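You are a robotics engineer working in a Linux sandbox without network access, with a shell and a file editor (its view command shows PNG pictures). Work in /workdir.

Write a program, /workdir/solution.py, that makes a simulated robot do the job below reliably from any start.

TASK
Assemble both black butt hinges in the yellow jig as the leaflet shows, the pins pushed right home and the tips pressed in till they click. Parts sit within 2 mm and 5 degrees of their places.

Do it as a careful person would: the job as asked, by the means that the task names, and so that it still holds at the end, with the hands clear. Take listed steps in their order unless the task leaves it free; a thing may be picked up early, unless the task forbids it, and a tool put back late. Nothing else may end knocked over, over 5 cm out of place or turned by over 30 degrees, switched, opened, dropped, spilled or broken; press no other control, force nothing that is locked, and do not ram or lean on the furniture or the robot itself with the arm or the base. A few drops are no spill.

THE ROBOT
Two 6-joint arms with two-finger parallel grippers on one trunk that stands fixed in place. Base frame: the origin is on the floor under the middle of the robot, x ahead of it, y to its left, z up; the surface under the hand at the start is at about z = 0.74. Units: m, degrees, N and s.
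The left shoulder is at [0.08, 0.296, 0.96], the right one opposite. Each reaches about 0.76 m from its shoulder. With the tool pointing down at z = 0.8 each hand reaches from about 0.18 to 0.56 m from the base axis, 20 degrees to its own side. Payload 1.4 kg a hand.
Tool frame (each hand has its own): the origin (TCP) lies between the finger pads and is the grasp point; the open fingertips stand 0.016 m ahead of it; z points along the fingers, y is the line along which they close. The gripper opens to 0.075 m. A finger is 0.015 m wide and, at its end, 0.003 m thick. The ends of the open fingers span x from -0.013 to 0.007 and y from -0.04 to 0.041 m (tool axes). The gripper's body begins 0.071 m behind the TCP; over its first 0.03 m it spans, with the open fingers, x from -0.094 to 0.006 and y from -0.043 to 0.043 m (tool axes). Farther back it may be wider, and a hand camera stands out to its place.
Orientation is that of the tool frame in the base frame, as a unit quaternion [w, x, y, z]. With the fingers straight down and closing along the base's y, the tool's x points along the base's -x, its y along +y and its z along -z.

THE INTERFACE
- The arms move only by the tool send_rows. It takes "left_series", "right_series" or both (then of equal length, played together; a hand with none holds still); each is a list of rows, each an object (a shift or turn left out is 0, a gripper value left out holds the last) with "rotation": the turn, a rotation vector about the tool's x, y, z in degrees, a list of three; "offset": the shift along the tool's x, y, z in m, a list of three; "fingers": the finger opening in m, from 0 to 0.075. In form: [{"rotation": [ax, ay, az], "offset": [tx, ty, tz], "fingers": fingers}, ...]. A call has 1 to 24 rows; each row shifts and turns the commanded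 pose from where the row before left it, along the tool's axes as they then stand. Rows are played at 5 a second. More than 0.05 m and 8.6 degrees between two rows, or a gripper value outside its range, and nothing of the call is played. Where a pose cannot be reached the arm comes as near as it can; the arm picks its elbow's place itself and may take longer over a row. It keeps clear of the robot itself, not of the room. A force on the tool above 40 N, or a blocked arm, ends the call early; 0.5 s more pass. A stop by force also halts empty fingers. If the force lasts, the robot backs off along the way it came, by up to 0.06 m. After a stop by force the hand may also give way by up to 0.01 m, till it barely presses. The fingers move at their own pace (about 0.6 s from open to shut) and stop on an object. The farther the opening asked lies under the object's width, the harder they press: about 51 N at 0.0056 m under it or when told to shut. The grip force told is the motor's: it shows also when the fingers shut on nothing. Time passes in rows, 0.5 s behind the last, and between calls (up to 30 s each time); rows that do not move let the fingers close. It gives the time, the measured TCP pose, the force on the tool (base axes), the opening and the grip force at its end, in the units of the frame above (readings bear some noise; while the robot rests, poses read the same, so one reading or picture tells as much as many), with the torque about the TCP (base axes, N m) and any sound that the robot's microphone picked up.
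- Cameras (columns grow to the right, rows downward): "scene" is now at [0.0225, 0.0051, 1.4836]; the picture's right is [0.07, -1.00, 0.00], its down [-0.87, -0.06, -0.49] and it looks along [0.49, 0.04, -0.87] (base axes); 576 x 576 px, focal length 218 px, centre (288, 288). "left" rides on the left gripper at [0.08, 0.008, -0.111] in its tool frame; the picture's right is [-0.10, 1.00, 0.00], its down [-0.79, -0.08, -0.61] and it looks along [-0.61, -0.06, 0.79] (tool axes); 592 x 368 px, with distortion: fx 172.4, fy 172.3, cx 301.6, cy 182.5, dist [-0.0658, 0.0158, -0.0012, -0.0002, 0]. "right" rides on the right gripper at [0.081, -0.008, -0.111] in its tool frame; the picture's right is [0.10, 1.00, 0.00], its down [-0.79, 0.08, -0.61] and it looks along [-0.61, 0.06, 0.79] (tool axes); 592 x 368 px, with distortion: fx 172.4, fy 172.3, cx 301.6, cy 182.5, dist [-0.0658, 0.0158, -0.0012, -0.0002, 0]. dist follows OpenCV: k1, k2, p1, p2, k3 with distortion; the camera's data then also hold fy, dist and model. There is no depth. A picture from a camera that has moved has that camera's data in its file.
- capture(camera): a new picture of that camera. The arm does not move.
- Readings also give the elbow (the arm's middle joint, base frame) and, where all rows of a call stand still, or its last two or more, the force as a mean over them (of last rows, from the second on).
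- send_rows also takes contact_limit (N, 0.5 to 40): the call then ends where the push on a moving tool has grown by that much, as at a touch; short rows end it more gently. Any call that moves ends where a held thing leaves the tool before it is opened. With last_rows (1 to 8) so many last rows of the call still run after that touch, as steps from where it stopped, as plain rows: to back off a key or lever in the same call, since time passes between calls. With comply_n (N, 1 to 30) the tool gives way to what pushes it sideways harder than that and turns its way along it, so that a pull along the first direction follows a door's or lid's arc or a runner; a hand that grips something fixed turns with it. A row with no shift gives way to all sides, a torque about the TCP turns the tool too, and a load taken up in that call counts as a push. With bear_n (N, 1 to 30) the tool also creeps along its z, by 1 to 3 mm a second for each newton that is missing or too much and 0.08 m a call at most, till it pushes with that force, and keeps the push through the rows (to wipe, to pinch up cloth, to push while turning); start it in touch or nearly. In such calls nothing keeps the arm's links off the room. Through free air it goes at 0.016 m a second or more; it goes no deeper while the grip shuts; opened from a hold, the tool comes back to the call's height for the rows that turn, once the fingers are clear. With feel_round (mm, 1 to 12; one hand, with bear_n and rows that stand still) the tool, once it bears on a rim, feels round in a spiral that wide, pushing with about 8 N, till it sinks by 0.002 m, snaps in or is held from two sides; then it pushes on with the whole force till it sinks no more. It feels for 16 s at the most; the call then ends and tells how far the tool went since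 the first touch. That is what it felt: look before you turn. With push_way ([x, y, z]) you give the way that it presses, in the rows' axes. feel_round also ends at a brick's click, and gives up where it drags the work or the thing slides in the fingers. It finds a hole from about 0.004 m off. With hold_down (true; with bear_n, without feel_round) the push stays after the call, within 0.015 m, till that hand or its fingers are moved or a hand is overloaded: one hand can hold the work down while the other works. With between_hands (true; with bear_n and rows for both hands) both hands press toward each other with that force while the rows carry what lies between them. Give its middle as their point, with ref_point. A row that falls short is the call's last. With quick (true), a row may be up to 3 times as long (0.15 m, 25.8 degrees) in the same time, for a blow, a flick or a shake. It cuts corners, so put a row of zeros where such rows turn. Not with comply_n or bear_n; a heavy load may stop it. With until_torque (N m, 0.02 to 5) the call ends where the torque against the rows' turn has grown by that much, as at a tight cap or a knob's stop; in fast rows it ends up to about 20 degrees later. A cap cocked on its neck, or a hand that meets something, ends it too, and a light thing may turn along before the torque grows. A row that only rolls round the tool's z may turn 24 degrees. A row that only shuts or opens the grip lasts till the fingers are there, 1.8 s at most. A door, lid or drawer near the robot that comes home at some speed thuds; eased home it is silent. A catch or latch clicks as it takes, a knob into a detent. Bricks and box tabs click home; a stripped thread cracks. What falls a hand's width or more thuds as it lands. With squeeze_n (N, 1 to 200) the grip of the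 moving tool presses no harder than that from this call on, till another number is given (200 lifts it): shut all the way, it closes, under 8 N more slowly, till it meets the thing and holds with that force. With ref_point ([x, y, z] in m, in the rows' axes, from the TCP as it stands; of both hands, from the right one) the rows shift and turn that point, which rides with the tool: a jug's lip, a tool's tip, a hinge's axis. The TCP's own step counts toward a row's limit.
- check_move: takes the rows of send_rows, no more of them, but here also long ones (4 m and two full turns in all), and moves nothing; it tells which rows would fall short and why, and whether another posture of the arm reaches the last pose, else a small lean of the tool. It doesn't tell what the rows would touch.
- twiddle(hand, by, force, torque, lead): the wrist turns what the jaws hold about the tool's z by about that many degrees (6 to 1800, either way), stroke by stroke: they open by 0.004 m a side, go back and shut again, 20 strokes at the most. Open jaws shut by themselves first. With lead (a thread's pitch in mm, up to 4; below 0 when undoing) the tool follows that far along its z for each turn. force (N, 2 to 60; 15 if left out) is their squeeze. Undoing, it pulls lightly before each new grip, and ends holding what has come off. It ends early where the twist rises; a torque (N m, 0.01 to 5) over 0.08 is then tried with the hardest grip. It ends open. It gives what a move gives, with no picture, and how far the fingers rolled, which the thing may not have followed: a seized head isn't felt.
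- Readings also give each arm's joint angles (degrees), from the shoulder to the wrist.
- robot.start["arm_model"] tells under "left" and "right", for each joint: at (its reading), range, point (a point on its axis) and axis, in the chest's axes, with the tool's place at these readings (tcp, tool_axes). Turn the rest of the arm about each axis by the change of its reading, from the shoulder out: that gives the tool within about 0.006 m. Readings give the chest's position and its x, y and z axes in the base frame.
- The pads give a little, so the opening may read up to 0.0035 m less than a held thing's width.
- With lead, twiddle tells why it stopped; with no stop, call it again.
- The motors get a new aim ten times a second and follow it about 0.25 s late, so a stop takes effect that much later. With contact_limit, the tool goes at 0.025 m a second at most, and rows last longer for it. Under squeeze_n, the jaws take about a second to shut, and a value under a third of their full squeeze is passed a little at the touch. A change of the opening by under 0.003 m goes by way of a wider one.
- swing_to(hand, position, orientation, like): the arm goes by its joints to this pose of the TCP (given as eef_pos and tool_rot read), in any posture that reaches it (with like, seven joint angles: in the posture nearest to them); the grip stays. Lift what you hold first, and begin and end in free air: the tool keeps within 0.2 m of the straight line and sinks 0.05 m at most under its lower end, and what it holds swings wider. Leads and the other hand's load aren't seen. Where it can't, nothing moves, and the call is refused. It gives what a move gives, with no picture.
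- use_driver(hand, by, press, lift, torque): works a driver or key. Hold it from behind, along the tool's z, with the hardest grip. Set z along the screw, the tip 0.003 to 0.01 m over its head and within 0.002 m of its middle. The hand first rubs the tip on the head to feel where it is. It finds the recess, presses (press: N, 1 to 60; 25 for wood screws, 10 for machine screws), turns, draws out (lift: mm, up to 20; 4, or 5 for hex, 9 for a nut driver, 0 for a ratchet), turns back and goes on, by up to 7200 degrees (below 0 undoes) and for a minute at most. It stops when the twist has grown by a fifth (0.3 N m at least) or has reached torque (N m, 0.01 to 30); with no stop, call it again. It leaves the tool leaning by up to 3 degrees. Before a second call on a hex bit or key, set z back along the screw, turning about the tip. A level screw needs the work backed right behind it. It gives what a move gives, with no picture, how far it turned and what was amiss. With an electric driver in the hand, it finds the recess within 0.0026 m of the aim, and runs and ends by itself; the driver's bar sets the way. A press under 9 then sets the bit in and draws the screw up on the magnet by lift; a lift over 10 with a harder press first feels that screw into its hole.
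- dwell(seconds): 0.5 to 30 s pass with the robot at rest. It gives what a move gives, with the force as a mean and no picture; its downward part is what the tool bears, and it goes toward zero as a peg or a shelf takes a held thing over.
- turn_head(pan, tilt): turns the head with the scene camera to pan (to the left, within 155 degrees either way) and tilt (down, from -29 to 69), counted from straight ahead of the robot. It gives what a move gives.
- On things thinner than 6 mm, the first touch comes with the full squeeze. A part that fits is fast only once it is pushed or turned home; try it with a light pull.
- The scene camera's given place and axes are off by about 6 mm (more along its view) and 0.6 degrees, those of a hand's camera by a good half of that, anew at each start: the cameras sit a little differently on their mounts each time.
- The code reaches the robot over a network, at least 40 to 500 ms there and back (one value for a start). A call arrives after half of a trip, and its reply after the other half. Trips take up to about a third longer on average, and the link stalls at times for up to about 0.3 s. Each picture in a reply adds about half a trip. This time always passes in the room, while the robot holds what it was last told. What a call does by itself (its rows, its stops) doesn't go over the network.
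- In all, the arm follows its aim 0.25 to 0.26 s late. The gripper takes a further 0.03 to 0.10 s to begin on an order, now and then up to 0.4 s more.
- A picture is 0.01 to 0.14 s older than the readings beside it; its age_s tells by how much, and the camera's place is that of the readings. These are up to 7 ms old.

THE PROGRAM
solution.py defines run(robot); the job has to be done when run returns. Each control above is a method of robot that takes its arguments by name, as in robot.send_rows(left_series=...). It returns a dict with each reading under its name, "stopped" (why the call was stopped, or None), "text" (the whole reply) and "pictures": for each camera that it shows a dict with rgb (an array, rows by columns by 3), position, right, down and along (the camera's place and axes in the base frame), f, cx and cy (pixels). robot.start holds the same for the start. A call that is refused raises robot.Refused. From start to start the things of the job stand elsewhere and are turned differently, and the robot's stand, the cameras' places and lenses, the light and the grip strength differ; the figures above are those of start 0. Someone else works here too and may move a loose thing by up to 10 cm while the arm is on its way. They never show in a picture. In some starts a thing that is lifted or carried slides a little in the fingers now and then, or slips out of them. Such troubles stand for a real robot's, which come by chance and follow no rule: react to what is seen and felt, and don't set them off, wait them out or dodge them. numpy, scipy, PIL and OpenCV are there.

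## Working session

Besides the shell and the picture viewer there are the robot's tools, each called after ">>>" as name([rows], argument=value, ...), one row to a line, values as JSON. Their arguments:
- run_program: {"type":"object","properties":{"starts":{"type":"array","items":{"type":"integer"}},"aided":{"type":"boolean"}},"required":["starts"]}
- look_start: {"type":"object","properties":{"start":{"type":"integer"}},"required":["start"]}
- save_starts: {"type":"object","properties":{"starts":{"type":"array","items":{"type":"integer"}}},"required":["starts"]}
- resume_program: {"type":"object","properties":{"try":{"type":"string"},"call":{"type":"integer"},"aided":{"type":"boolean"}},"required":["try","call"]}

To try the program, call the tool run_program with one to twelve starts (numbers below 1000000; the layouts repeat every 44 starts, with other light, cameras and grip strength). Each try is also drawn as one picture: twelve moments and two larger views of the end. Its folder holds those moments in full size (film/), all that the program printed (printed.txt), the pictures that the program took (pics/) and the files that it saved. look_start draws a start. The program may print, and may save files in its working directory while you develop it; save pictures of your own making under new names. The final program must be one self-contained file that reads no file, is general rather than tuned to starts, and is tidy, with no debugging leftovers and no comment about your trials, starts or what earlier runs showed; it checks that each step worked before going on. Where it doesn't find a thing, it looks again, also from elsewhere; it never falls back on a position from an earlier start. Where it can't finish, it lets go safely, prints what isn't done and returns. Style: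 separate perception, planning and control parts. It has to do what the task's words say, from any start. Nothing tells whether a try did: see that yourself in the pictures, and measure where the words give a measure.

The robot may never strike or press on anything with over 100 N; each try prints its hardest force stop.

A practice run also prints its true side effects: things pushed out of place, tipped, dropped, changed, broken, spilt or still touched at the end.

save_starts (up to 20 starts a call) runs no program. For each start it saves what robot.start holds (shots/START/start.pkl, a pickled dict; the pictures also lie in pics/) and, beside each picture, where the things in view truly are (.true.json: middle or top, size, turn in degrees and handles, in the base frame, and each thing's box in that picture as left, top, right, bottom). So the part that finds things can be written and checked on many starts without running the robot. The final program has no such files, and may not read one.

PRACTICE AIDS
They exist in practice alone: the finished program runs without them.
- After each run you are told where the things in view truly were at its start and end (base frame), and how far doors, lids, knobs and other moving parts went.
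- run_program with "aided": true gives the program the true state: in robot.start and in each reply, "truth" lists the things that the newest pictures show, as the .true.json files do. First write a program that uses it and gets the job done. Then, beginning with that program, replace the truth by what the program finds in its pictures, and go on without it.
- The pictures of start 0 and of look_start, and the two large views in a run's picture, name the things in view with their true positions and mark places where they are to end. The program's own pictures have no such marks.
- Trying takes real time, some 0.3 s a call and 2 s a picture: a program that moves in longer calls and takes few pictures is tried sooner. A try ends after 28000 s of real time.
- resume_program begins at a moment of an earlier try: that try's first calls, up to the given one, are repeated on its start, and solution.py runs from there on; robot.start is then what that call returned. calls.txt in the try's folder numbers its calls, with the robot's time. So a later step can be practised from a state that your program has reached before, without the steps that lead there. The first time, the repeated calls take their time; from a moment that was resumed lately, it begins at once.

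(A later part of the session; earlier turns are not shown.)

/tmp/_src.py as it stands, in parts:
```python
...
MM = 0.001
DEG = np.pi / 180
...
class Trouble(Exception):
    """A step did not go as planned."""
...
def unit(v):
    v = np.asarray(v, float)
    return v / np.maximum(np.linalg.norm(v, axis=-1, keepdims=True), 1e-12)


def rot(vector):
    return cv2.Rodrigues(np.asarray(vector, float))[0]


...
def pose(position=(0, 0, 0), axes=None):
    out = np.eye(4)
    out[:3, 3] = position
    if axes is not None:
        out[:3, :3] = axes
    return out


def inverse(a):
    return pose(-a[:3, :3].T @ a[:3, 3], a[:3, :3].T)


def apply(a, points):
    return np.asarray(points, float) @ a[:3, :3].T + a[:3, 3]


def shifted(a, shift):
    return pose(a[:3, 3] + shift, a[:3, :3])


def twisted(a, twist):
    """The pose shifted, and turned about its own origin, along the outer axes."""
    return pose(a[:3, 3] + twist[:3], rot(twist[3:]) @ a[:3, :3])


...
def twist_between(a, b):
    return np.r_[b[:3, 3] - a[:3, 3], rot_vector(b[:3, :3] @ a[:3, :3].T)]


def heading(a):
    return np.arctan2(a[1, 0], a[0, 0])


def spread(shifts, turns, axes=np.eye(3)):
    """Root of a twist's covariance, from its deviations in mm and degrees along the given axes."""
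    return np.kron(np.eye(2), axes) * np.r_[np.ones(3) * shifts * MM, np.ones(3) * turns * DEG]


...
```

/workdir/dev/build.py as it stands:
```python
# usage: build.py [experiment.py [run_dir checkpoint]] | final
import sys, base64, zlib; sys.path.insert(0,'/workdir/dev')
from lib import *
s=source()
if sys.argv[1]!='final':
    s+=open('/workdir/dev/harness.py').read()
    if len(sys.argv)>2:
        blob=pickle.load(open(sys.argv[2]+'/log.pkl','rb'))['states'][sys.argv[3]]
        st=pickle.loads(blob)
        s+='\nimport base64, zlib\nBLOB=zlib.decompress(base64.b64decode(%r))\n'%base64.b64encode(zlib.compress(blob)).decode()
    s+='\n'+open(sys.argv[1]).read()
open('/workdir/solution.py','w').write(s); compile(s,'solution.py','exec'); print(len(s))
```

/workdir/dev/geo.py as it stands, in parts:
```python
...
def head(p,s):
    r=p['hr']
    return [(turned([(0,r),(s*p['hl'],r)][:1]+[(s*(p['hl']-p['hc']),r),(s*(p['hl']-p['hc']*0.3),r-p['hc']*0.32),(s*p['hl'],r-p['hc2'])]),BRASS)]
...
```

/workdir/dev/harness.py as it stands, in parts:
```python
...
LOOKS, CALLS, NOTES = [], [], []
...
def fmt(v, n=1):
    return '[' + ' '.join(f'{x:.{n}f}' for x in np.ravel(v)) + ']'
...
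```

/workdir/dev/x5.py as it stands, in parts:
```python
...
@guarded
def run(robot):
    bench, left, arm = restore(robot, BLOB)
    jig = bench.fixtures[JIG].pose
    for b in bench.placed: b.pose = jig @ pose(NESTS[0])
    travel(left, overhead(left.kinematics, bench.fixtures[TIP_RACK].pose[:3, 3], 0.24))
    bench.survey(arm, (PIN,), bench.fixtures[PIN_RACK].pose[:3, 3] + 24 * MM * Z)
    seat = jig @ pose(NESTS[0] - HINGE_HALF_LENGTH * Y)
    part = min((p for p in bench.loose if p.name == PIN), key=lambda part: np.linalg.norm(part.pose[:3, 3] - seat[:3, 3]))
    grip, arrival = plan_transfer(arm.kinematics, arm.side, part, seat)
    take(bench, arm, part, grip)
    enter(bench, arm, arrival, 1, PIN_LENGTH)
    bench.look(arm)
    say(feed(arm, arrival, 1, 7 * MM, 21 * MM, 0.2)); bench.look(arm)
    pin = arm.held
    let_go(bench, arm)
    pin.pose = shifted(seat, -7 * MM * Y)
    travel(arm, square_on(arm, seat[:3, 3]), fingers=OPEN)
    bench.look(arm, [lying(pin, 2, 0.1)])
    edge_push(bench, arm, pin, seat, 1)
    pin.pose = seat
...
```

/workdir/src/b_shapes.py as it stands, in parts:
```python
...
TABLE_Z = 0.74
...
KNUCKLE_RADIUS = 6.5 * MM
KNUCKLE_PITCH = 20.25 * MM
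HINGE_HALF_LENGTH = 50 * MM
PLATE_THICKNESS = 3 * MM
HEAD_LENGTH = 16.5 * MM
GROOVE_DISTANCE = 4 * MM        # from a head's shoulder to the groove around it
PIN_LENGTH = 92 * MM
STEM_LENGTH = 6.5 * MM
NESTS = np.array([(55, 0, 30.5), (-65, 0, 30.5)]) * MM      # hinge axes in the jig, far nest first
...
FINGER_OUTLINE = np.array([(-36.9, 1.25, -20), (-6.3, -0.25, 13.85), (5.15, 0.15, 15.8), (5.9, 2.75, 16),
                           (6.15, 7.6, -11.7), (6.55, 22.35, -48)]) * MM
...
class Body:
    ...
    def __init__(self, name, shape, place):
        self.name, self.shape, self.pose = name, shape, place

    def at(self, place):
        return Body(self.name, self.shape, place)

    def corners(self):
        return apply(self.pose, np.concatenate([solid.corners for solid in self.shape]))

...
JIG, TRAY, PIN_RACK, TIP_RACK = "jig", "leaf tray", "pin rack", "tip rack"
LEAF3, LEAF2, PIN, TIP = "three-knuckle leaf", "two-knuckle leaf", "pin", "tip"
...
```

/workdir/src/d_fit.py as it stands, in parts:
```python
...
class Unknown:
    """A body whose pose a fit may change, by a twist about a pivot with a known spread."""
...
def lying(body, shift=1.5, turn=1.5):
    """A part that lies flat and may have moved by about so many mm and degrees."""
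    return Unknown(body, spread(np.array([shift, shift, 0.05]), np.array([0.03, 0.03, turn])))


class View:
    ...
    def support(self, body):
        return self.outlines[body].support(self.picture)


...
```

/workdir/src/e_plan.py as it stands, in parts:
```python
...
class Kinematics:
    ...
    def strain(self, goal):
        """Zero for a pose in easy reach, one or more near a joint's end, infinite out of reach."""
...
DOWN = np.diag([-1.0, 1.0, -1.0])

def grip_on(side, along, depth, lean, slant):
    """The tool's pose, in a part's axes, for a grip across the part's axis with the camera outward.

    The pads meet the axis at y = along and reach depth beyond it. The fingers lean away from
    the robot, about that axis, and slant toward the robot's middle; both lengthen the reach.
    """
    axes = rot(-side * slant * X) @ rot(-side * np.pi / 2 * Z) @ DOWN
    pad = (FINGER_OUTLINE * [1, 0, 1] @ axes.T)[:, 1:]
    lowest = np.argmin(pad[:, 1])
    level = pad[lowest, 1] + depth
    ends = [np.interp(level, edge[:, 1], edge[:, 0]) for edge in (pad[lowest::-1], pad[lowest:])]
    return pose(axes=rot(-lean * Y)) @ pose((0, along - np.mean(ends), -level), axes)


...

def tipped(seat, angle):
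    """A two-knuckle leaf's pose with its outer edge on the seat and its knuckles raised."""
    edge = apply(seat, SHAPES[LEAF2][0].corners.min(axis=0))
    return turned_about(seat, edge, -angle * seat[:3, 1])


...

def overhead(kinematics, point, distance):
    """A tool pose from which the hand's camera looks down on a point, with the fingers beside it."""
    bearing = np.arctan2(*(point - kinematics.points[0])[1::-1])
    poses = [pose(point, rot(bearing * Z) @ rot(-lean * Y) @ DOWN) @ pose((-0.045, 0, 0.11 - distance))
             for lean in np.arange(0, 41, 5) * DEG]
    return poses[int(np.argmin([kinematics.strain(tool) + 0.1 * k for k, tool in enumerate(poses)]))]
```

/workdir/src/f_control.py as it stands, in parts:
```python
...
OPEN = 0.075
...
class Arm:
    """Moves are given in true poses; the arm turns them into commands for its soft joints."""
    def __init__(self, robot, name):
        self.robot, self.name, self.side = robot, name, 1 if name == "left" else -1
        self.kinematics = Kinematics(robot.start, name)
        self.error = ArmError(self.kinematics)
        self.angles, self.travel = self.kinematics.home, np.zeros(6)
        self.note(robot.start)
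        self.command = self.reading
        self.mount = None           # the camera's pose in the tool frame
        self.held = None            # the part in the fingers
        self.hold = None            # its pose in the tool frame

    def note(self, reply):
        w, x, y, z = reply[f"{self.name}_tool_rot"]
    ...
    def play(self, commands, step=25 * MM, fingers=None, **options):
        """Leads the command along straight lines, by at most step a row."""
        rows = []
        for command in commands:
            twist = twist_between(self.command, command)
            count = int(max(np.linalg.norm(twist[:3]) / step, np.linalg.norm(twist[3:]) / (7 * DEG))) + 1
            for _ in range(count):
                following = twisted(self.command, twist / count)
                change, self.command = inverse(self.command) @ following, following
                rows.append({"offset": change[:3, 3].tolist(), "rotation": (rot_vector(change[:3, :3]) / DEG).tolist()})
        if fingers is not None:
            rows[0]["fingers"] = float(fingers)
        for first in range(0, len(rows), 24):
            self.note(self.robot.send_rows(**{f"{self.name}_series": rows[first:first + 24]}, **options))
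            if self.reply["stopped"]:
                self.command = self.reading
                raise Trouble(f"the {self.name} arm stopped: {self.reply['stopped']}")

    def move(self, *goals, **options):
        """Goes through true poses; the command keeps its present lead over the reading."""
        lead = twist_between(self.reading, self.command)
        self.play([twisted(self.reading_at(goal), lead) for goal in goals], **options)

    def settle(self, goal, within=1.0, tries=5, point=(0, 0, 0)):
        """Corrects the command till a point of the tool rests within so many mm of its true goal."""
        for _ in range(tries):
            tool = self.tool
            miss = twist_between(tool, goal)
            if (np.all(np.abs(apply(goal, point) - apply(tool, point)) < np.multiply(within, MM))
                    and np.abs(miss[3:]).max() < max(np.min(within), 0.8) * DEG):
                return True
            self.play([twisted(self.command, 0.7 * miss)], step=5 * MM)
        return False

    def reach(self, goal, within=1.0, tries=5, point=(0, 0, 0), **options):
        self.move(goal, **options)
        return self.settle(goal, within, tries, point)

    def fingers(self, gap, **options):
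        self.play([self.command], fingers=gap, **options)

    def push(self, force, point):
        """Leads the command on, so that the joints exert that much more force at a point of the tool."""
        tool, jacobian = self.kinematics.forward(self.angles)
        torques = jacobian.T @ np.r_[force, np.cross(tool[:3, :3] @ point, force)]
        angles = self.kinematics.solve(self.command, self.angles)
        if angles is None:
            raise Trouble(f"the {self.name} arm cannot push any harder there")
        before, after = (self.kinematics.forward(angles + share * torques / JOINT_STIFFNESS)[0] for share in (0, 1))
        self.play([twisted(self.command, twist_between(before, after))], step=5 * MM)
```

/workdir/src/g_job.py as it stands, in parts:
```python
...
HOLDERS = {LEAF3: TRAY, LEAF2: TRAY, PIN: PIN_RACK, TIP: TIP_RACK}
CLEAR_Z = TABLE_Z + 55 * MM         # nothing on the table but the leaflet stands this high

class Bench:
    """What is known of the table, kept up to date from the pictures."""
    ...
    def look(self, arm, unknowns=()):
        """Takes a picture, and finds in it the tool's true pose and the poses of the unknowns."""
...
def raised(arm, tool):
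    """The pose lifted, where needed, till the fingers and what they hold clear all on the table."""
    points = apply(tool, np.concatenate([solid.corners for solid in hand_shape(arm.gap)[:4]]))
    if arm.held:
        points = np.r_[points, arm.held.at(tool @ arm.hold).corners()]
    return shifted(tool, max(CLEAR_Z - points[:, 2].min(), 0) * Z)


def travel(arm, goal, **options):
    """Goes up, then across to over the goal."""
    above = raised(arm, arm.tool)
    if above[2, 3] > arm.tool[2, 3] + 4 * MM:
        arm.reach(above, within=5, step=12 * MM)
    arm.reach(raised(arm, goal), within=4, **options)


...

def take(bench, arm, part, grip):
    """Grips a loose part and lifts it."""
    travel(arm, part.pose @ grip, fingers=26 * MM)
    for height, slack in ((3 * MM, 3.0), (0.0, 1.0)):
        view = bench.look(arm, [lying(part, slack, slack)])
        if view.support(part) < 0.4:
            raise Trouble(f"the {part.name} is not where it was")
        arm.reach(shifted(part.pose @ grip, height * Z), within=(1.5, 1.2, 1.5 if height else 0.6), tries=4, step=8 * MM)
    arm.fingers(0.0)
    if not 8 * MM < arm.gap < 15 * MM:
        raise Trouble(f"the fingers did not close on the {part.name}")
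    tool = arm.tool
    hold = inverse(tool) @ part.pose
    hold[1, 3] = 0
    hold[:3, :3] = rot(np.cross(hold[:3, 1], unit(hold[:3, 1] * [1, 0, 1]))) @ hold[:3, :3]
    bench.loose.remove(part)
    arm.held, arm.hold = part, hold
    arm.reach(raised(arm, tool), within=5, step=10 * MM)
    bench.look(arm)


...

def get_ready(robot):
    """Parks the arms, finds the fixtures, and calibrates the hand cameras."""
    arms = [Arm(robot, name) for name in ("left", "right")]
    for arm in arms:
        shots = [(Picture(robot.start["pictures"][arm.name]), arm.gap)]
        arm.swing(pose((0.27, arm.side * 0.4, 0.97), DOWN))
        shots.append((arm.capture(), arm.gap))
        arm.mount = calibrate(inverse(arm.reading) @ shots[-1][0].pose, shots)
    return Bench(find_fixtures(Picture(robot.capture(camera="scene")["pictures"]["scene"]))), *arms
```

```bash
cd /workdir; sed -i 's/GROOVE_DISTANCE = 4 \* MM        #/GROOVE_DISTANCE = 3.5 * MM      #/' src/b_shapes.py; python3 - <<'E'
s=open('src/e_plan.py').read()
a=s.index('def grip_on'); b=s.index('def tipped')
s=s[:a]+'''def astride(side, lean, slant):
    """The tool's axes for fingers that close across a hinge's axis, with the camera outward.

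    The fingers lean away from the robot, about that axis, and slant toward the robot's middle;
    both lengthen the reach.
    """
    return rot(-lean * Y) @ rot(-side * slant * X) @ rot(-side * np.pi / 2 * Z) @ DOWN


def grip_on(side, along, depth, lean, slant):
    """The tool's pose in a part's axes: the pads meet the axis at y = along and reach depth beyond it."""
    axes = astride(side, 0, slant)
    pad = (FINGER_OUTLINE * [1, 0, 1] @ axes.T)[:, 1:]
    lowest = np.argmin(pad[:, 1])
    level = pad[lowest, 1] + depth
    ends = [np.interp(level, edge[:, 1], edge[:, 0]) for edge in (pad[lowest::-1], pad[lowest:])]
    return pose(axes=rot(-lean * Y)) @ pose((0, along - np.mean(ends), -level), axes)


def grip_for(name, side, lean, slant):
    """Leaves are held by a knuckle, as deep as the plate allows; pins and tips by the head."""
    above_plate = KNUCKLE_RADIUS - PLATE_THICKNESS
    if name == LEAF3:
        depth = min((above_plate + KNUCKLE_RADIUS * np.sin(lean)) / np.cos(lean), 5.5 * MM)
        return grip_on(side, 0, depth, lean, slant)
    if name == LEAF2:
        depth = (above_plate - (KNUCKLE_RADIUS + 2.8 * MM) * np.sin(lean)) / np.cos(lean)
        return grip_on(side, side * KNUCKLE_PITCH, depth, lean, slant)
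    return grip_on(side, -7.5 * MM if name == PIN else 9.5 * MM, 4.5 * MM, lean, slant)


'''+s[b:]
a=s.index('def overhead')
s=s[:a]+'''def easiest(kinematics, choices):
    """Of (cost, pose) pairs, the pose with the least cost and strain together."""
    cost, tool = min(((cost + kinematics.strain(tool), tool) for cost, tool in choices), key=lambda pair: pair[0])
    if cost > 12:
        raise Trouble("a place is out of the arm's reach")
    return tool


LEANS = np.arange(0, 41, 5) * DEG


def overhead(kinematics, point, distance):
    """A tool pose from which the hand's camera looks down on a point, with the fingers beyond it."""
    bearing = np.arctan2(*(point - kinematics.points[0])[1::-1])
    return easiest(kinematics, ((lean, pose(point, rot(bearing * Z) @ rot(-lean * Y) @ DOWN)
                                 @ pose((-0.045, 0, 0.11 - distance))) for lean in LEANS))


def close_view(kinematics, side, seat, distance):
    """A tool pose from which the hand's camera looks along a hinge and down on a seat."""
    return easiest(kinematics, (((lean / (45 * DEG)) ** 2 + (slant / (40 * DEG)) ** 2,
                                 seat @ pose(axes=astride(side, lean, slant)) @ pose((-0.05, 0, 0.11 - distance)))
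                                for lean, slant in itertools.product(LEANS, repeat=2)))


def plan_push(kinematics, side, seat):
    """The tool's pose with the fingers' slanted edges against a head that is home, and where they touch."""
    def against(lean, slant):
        upper, lower = FINGER_OUTLINE[:2] * [1, 0, 1] @ astride(side, 0, slant).T
        touch = lower + (upper - lower) * 5 * MM / (upper - lower)[2]
        return seat @ pose(axes=rot(-lean * Y)) @ pose(side * HEAD_LENGTH * Y - touch, astride(side, 0, slant))

    tool = easiest(kinematics, (((lean / (45 * DEG)) ** 2 + ((slant - 32 * DEG) / (15 * DEG)) ** 2, against(lean, slant))
                                for lean, slant in itertools.product(LEANS, LEANS[3:])))
    return tool, apply(inverse(tool) @ seat, side * HEAD_LENGTH * Y)
'''
open('src/e_plan.py','w').write(s)

s=open('src/f_control.py').read()
s=s.replace('''        self.hold = None            # its pose in the tool frame
''','''        self.hold = None            # its pose in the tool frame
        self.clicks = 0             # how many snaps were heard during this arm's moves
''')
s=s.replace('''            if self.reply["stopped"]:
''','''            self.clicks += any(sound in str(self.reply.get("heard")) for sound in ("snap", "click"))
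            if self.reply["stopped"]:
''')
s=s.replace('''        for _ in range(tries):
            tool = self.tool
''','''        lead = twist_between(self.reading, self.command)
        for _ in range(tries):
            if np.linalg.norm((twist_between(self.reading, self.command) - lead)[:3]) > 14 * MM:
                self.play([twisted(self.reading, lead)], step=5 * MM)
                raise Trouble(f"something is in the {self.name} hand's way")
            tool = self.tool
''')
s=s.replace('''    def push(self''','''    def short(self, goal, way):
        """How far the tool still has to go along a way."""
        return (goal[:3, 3] - self.tool[:3, 3]) @ way

    def feed(self, goal, way, till, slack, steer):
        """Follows a line to till short of its goal; False where the tool falls behind by the slack."""
        lag = 0.0
        while (short := self.short(goal, way)) > till:
            stride = min(slack / 3, short - till + 1.5 * MM)
            aside = twist_between(self.tool, shifted(goal, -short * way))
            self.play([twisted(self.command, steer * aside + np.r_[stride * way, 0, 0, 0])], step=3 * MM)
            lag += stride - (short - self.short(goal, way))
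            if lag > slack:
                return False
        return True

    def push(self''')
open('src/f_control.py','w').write(s)

s=open('src/g_job.py').read()
a=s.index('def take(')
s=s[:a]+'''def find(bench, arm, name, seat):
    """A loose part of that kind, with a grip for it and the pose in which it is to arrive."""
    holder = bench.fixtures[HOLDERS[name]].pose[:3, 3]
    spots = [part.pose[:3, 3] for part in bench.loose if part.name == name and part.strayed]
    spots += [holder + shift for shift in np.array([(0, 0, 0), (-0.1, 0.08, 0), (-0.1, -0.08, 0), (0.05, 0, 0)])]
    for spot in spots:
        bench.survey(arm, LEAVES if name in LEAVES else (name,), np.r_[spot[:2], TABLE_Z + 22 * MM])
        for part in sorted((part for part in bench.loose if part.name == name),
                           key=lambda part: np.linalg.norm(part.pose[:3, 3] - seat[:3, 3])):
            try:
                return part, *plan_transfer(arm.kinematics, arm.side, part, seat)
            except Trouble as trouble:
                print(trouble)
    raise Trouble(f"no {name} is to be found")


def take(bench, arm, part, grip):
    """Grips a loose part and lifts it."""
    travel(arm, part.pose @ grip, fingers=26 * MM)
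    for height, slack in ((3 * MM, 3.0), (0.0, 1.0)):
        view = bench.look(arm, [lying(part, slack, slack)])
        if view.support(part) < 0.4:
            raise Trouble(f"the {part.name} is not where it was")
        arm.reach(shifted(part.pose @ grip, height * Z), within=(1.5, 1.2, 1.5 if height else 0.6), tries=6, step=8 * MM)
    arm.fingers(0.0)
    if not 8 * MM < arm.gap < 15 * MM:
        raise Trouble(f"the fingers did not close on the {part.name}")
    tool = arm.tool
    hold = inverse(tool) @ part.pose
    hold[1, 3] = 0
    hold[:3, :3] = rot(np.cross(hold[:3, 1], unit(hold[:3, 1] * [1, 0, 1]))) @ hold[:3, :3]
    bench.loose.remove(part)
    arm.held, arm.hold = part, hold
    arm.reach(raised(arm, tool), within=5, step=10 * MM)
    bench.look(arm)


def let_go(bench, arm, place):
    """Opens the fingers on a part that is taken to be in its place."""
    arm.fingers(22 * MM)
    part, arm.held = arm.held, None
    part.pose = place
    bench.placed.append(part)
    return part


def approaches(bench, arm, arrival, way, clear, offsets, point=(0, 0, 0)):
    """Lines the held part up, clear short of its arrival, once for each offset; yields the tool's goal."""
    def tool_for(aim, short):
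        return shifted(aim, -short * way) @ inverse(arm.hold)

    travel(arm, tool_for(arrival, clear + 6 * MM))
    bench.look(arm)
    for offset in offsets:
        aim = shifted(arrival, np.array(offset) * MM)
        arm.reach(tool_for(aim, clear + 4 * MM), within=1.5, step=6 * MM)
        bench.look(arm)
        arm.reach(tool_for(aim, clear + 1 * MM), within=1 + np.abs(way), step=4 * MM)
        bench.look(arm)
        arm.settle(tool_for(aim, clear), within=0.6 + np.abs(way), tries=10, point=apply(arm.hold, point))
        yield tool_for(aim, 0)
    raise Trouble(f"the {arm.held.name} does not go into its place")


LEAF_OFFSETS = [(0, 0, 0), (0, 0, 0), (0, 1.5, 0), (0, -1.5, 0), (-1.5, 0, 0), (1.5, 0, 0)]
BORE_OFFSETS = [(0, 0, 0), (0, 0, 0), (0, 0, -1.3), (0, 0, 1.3), (1.3, 0, 0), (-1.3, 0, 0), (0, 0, -2.6), (0, 0, 2.6)]


def lay_leaf(bench, arm, seat, arrival):
    for goal in approaches(bench, arm, arrival, -Z, 15 * MM, LEAF_OFFSETS):
        arm.feed(goal, -Z, 0.5 * MM, 6 * MM, 0.4)
        if arm.short(goal, -Z) < 3 * MM:
            break
    leaf = let_go(bench, arm, seat)
    check_leaf(bench, arm, leaf, seat)


def check_leaf(bench, arm, leaf, seat):
    travel(arm, close_view(arm.kinematics, arm.side, seat, 0.16), fingers=OPEN)
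    view = bench.look(arm, [Unknown(leaf, spread(np.array([2, 1.5, 1.5]), np.array([1.5, 4, 1.5])))])
    off = np.abs(leaf.corners() - leaf.at(seat).corners()).max(axis=0)
    if view.support(leaf) < 0.6 or np.any(off > np.array([2, 2, 3]) * MM):
        bench.placed.remove(leaf)
        bench.loose.append(leaf)
        leaf.strayed = True
        raise Trouble(f"the {leaf.name} does not lie flat in its nest")
    leaf.pose = shifted(seat, np.clip(leaf.pose[0, 3] - seat[0, 3], -0.6 * MM, 0.6 * MM) * X)


def insert_pin(bench, arm, seat, arrival):
    way = arrival[:3, 1]
    for goal in approaches(bench, arm, arrival, way, PIN_LENGTH + 2 * MM, BORE_OFFSETS, PIN_LENGTH * Y):
        if arm.feed(goal, way, PIN_LENGTH - 8 * MM, 9 * MM, 0.5):
            break
    for nudge in ((0, 0, 0), (0, 0, -3), (3, 0, 3), (-6, 0, 0), (3, 0, 3)):
        arm.play([shifted(arm.command, np.array(nudge) * MM)])
        if arm.feed(goal, way, 9 * MM, 18 * MM, 0.2):
            break
        arm.play([shifted(arm.command, -20 * MM * way)], step=5 * MM)
    else:
        raise Trouble("the pin jams in the knuckles")
    bench.look(arm)
    push_home(bench, arm, let_go(bench, arm, arm.held.pose), seat)


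def insert_tip(bench, arm, seat, arrival):
    way, clicks = -arrival[:3, 1], arm.clicks
    for goal in approaches(bench, arm, arrival, way, STEM_LENGTH + 3 * MM, BORE_OFFSETS, -STEM_LENGTH * Y):
        arm.feed(goal, way, 2 * MM, 7 * MM, 0.5)
        press(arm, way, arm.hold[:3, 3], 18, lambda: arm.clicks > clicks)
        if arm.clicks > clicks:
            break
    push_home(bench, arm, let_go(bench, arm, shifted(seat, -1 * MM * way)), seat)


def press(arm, way, point, force, done=lambda: False):
    """Raises the push step by step up to the force, or till it is done, and takes it back."""
    start = arm.command
    for _ in range(round(force / 3)):
        if done():
            break
        arm.push(3 * way, point)
    arm.play([start], step=8 * MM)


def push_home(bench, arm, part, seat):
    """Pushes a pin or tip home with the edges of the nearly shut fingers."""
    way = -arm.side * seat[:3, 1]
    goal, touch = plan_push(arm.kinematics, arm.side, seat)
    out = max((seat[:3, 3] - part.pose[:3, 3]) @ way, 0)
    for force in (9, 15, 18):
        travel(arm, shifted(goal, -(out + 9 * MM) * way), fingers=3 * MM)
        bench.look(arm)
        arm.reach(shifted(goal, -(out + 8 * MM) * way), within=(1, 2, 1.5), step=8 * MM)
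        arm.feed(goal, way, -3 * MM, 9 * MM, 0.6)
        press(arm, way, touch, force - 3)
        arm.reach(shifted(goal, -7 * MM * way), within=4, step=8 * MM)
        part.pose = seat
        out = measure_head(bench, arm, seat)
        if out < 1.1 * MM:
            return
    raise Trouble(f"the {part.name} stays {out / MM:.0f} mm short of home")


def measure_head(bench, arm, seat):
    travel(arm, close_view(arm.kinematics, arm.side, seat, 0.135), fingers=OPEN)
    return head_gap(bench.look(arm).picture, seat[:3, 3], arm.side * seat[:3, 1])


def seat_of(bench, nest, name):
    along = {PIN: -HINGE_HALF_LENGTH, TIP: HINGE_HALF_LENGTH}.get(name, 0)
    return bench.fixtures[JIG].pose @ pose(nest + along * Y)


def stand_by(bench, arm):
    """Takes the hand away from the jig, to over its holder."""
    holder = bench.fixtures[TIP_RACK if arm.side > 0 else PIN_RACK]
    travel(arm, overhead(arm.kinematics, holder.pose[:3, 3] + 22 * MM * Z, 0.24), fingers=OPEN)


def put_in(bench, arm, name, seat):
    for _ in range(ATTEMPTS):
        try:
            part, grip, arrival = find(bench, arm, name, seat)
            take(bench, arm, part, grip)
            return {PIN: insert_pin, TIP: insert_tip}.get(name, lay_leaf)(bench, arm, seat, arrival)
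        except Trouble as trouble:
            print(f"{name}: {trouble}")
            if arm.held and arm.gap > 8 * MM:
                raise
            if arm.held:
                arm.held.pose, arm.held.strayed = arm.tool @ arm.hold, True
                bench.loose.append(arm.held)
                arm.held = None
            arm.fingers(26 * MM)
    raise Trouble(f"the {name} could not be put in")


'''+s[s.index('def get_ready'):]+'''

def run(robot):
    bench, left, right = get_ready(robot)
    for nest in NESTS:
        for name in (LEAF3, LEAF2, PIN, TIP):
            arm = right if name == PIN else left
            put_in(bench, arm, name, seat_of(bench, nest, name))
            if name in (LEAF2, PIN):
                stand_by(bench, arm)
    stand_by(bench, left)
'''
s=s.replace('''CLEAR_Z =''','''LEAVES = (LEAF3, LEAF2)
ATTEMPTS = 4
CLEAR_Z =''')
open('src/g_job.py','w').write(s)
s=open('src/b_shapes.py').read()
s=s.replace("        self.name, self.shape, self.pose = name, shape, place\n","        self.name, self.shape, self.pose = name, shape, place\n        self.strayed = False\n")
open('src/b_shapes.py','w').write(s)
E
cat > dev/full.py <<'E'
_run, _feed, _head_gap, _put_in, _push, _plan, _survey = run, Arm.feed, head_gap, put_in, Arm.push, plan_transfer, Bench.survey
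SUM = []
def feed(self, goal, way, till, slack, steer):
    n = self.robot.n; ok = _feed(self, goal, way, till, slack, steer)
    say(f'   feed {ok} c{n}-{self.robot.n} short {self.short(goal, way) / MM:.1f} till {till / MM:.1f} miss', fmt(twist_between(goal, self.tool) * U), 'F', fmt(self.force), 'lead', fmt(twist_between(self.reading, self.command) * U, 0))
    SUM.append(f'{self.short(goal, way) / MM:.0f}' + ('' if ok else '!'))
    return ok
def push(self, force, point):
    _push(self, force, point); say('   push F', fmt(self.force), self.reply.get('heard') or '')
    if self.reply.get('heard'): SUM.append(f'{self.reply["heard"]}@{abs(self.force[1]):.0f}N')
def head_gap(*a):
    g = _head_gap(*a); say(f'   gap {g / MM:.2f}'); SUM.append(f'gap{g / MM:.1f}'); return g
def plan_transfer(kin, side, part, seat):
    grip, arrival = _plan(kin, side, part, seat); z = grip[:3, 2]; z2 = (inverse(seat) @ arrival @ grip)[:3, 2]
    t = f'(s{np.arcsin(abs(z[1])) / DEG:.0f} l{np.arctan2(z[0], -z[2]) / DEG:.0f}>{np.arctan2(z2[0], -z2[2]) / DEG:.0f})'
    say('   plan', t, f'strain {kin.strain(part.pose @ grip):.1f} {kin.strain(arrival @ grip):.1f}'); SUM.append(t); return grip, arrival
def survey(self, arm, names, point):
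    _survey(self, arm, names, point)
    for b in self.loose:
        if b.name in names: say('   see', b.name, fmt((inverse(self.fixtures[HOLDERS[b.name]].pose) @ b.pose)[:3, 3] * 1000), round(heading(b.pose) / DEG, 1))
def put_in(bench, arm, name, seat):
    say(f'=== {name} c{arm.robot.n} t={arm.robot.t}'); SUM.append('|' + name[:3]); _put_in(bench, arm, name, seat)
_print = print
def say(*a): NOTES.append(' '.join(map(str, a)))
def print(*a):
    say('>>', *a); SUM.append('<<' + ' '.join(map(str, a))[-400:] + '>>') if not str(a[0]).startswith('   **') else None
Arm.feed, Arm.push, Bench.survey = feed, push, survey
@guarded
def _go(robot): _run(robot)
def run(robot):
    _go(robot); open('notes.txt', 'w').write('\n'.join(NOTES) + '\n'); _print(' '.join(SUM))
E
python3 dev/build.py dev/full.py
```

```text
70607
```

>>> run_program(starts=[0,1])

```text
start 0: the program ran to its end; ended at 261 s after 275 calls; force stops 0; side effects: none; picture: runs/017_start0/film.png
truly, at the start (base frame, m): three-knuckle leaf middle [0.497, 0.397, 0.764], turned 8.0 degrees; two-knuckle leaf middle [0.414, 0.397, 0.764], turned 179.0 degrees; button-head pin middle [0.431, -0.302, 0.764], turned 10.0 degrees; three-knuckle leaf middle [0.497, 0.263, 0.764], turned 8.0 degrees; two-knuckle leaf middle [0.414, 0.263, 0.764], turned 179.0 degrees; button-head pin middle [0.479, -0.302, 0.764], turned 10.0 degrees; button tip middle [0.315, 0.296, 0.763], turned 90.0 degrees; button tip middle [0.315, 0.24, 0.763], turned 90.0 degrees; leaflet middle [0.72, 0.146, 0.873], turned -89.0 degrees
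truly, at the end (base frame, m): three-knuckle leaf middle [0.497, 0.397, 0.764], turned 8.0 degrees; two-knuckle leaf middle [0.414, 0.397, 0.764], turned 179.0 degrees; button-head pin middle [0.431, -0.302, 0.764], turned 10.0 degrees; three-knuckle leaf middle [0.525, 0.03, 0.77], turned 0.0 degrees; two-knuckle leaf middle [0.414, 0.263, 0.764], turned 179.0 degrees; button-head pin middle [0.479, -0.302, 0.764], turned 10.0 degrees; button tip middle [0.315, 0.296, 0.763], turned 90.0 degrees; button tip middle [0.315, 0.24, 0.763], turned 90.0 degrees; leaflet middle [0.72, 0.146, 0.873], turned -89.0 degrees
|thr (s10 l12>12) 9! -0 <<three-knuckle leaf: the three-knuckle leaf does not lie flat in its nest>> (s10 l12>12) 3! <<three-knuckle leaf: the three-knuckle leaf does not lie flat in its nest>> (s10 l12>12) 3! 14! 5! 5! -1 <<three-knuckle leaf: the three-knuckle leaf does not lie flat in its nest>> (s10 l12>12) -0 <<three-knuckle leaf: the three-knuckle leaf does not lie flat in its nest>> << in put_in
    say(f'=== {name} c{arm.robot.n} t={arm.robot.t}'); SUM.append('|' + name[:3]); _put_in(bench, arm, name, seat)
                                                                                   ~~~~~~~^^^^^^^^^^^^^^^^^^^^^^^^
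  File "solution.py", line 1319, in put_in
    raise Trouble(f"the {name} could not be put in")
<run_path>.Trouble: the three-knuckle leaf could not be put in
>>

start 1: the program ran to its end; ended at 509 s after 447 calls; force stops 0; side effects: butt pin is still touched; picture: runs/017_start1/film.png
truly, at the start (base frame, m): three-knuckle leaf middle [0.497, 0.297, 0.764], turned 8.0 degrees; two-knuckle leaf middle [0.414, 0.297, 0.764], turned 179.0 degrees; button-head pin middle [0.431, -0.402, 0.764], turned 10.0 degrees; three-knuckle leaf middle [0.497, 0.163, 0.764], turned 8.0 degrees; two-knuckle leaf middle [0.414, 0.163, 0.764], turned 179.0 degrees; button-head pin middle [0.479, -0.402, 0.764], turned 10.0 degrees; button tip middle [0.315, 0.196, 0.763], turned 90.0 degrees; button tip middle [0.315, 0.14, 0.763], turned 90.0 degrees
truly, at the end (base frame, m): three-knuckle leaf middle [0.525, -0.07, 0.77], turned -2.0 degrees; two-knuckle leaf middle [0.414, 0.297, 0.764], turned 179.0 degrees; button-head pin middle [0.512, -0.181, 0.769], turned 3.0 degrees; three-knuckle leaf middle [0.5, 0.036, 0.752], turned 90.0 degrees; two-knuckle leaf middle [0.49, -0.07, 0.77], turned 180.0 degrees; button-head pin middle [0.505, -0.082, 0.77], turned 179.0 degrees; button tip middle [0.315, 0.14, 0.763], turned 90.0 degrees; leaflet middle [0.699, -0.095, 0.873], turned -87.0 degrees
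|thr (s25 l16>16) <<   !! call 19 stopped: stopped in row 10 (left hand): the held thing left the tool; the commanded pose is now the measured one>> <<three-knuckle leaf: the left arm stopped: stopped in row 10 (left hand): the held thing left the tool; the commanded pose is now the measured one>> (s25 l16>16) 5! 0 |two (s25 l4>12) 17! 0 |pin (s5 l0>4) <<   !! call 162 stopped: stopped in row 9 (right hand): the held thing left the tool; the commanded pose is now the measured one>> <<pin: the right arm stopped: stopped in row 9 (right hand): the held thing left the tool; the commanded pose is now the measured one>> (s30 l0>-0) <<pin: the pin is not where it was>> (s15 l0>-0) 90! 89! 88! 87! 87! 88! 87! 83 68! 40! 9 -3! <<pin: the jig is not where the right camera should see it>> (s5 l0>4) <<pin: something is in the right hand's way>> <<in=1.5, step=6 * MM)
    ~~~~~~~~~^^^^^^^^^^^^^^^^^^^^^^^^^^^^^^^^^^^^^^^^^^^^^^^^^^^^^^^^
  File "solution.py", line 1029, in reach
    return self.settle(goal, within, tries, point)
           ~~~~~~~~~~~^^^^^^^^^^^^^^^^^^^^^^^^^^^^
  File "solution.py", line 1018, in settle
    raise Trouble(f"something is in the {self.name} hand's way")
<run_path>.Trouble: something is in the right hand's way
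>>
```

```bash
cd /workdir && ls && wc -l src/* dev/* && ls runs | tail -20
```

```text
dev
pics
runs
shots
solution.py
src
start0
     82 src/a_base.py
    182 src/b_shapes.py
    165 src/c_vision.py
    292 src/d_fit.py
    207 src/e_plan.py
    130 src/f_control.py
    283 src/g_job.py
    138 dev/allfit.pkl
     12 dev/build.py
     33 dev/fing.pkl
     27 dev/fingfit.py
     74 dev/fingfit2.py
     23 dev/fric.py
     31 dev/full.py
    160 dev/geo.py
     16 dev/grid.py
     76 dev/harness.py
     43 dev/kin.py
     42 dev/lib.py
     14 dev/logm.py
     15 dev/mont.py
      0 dev/old
     98 dev/refit.py
     16 dev/show.py
     13 dev/t_gap.py
     12 dev/x1.py
     20 dev/x2.py
     25 dev/x3.py
     83 dev/x4.py
    112 dev/x5.py
   2424 totalwc: dev/old: Is a directory
```

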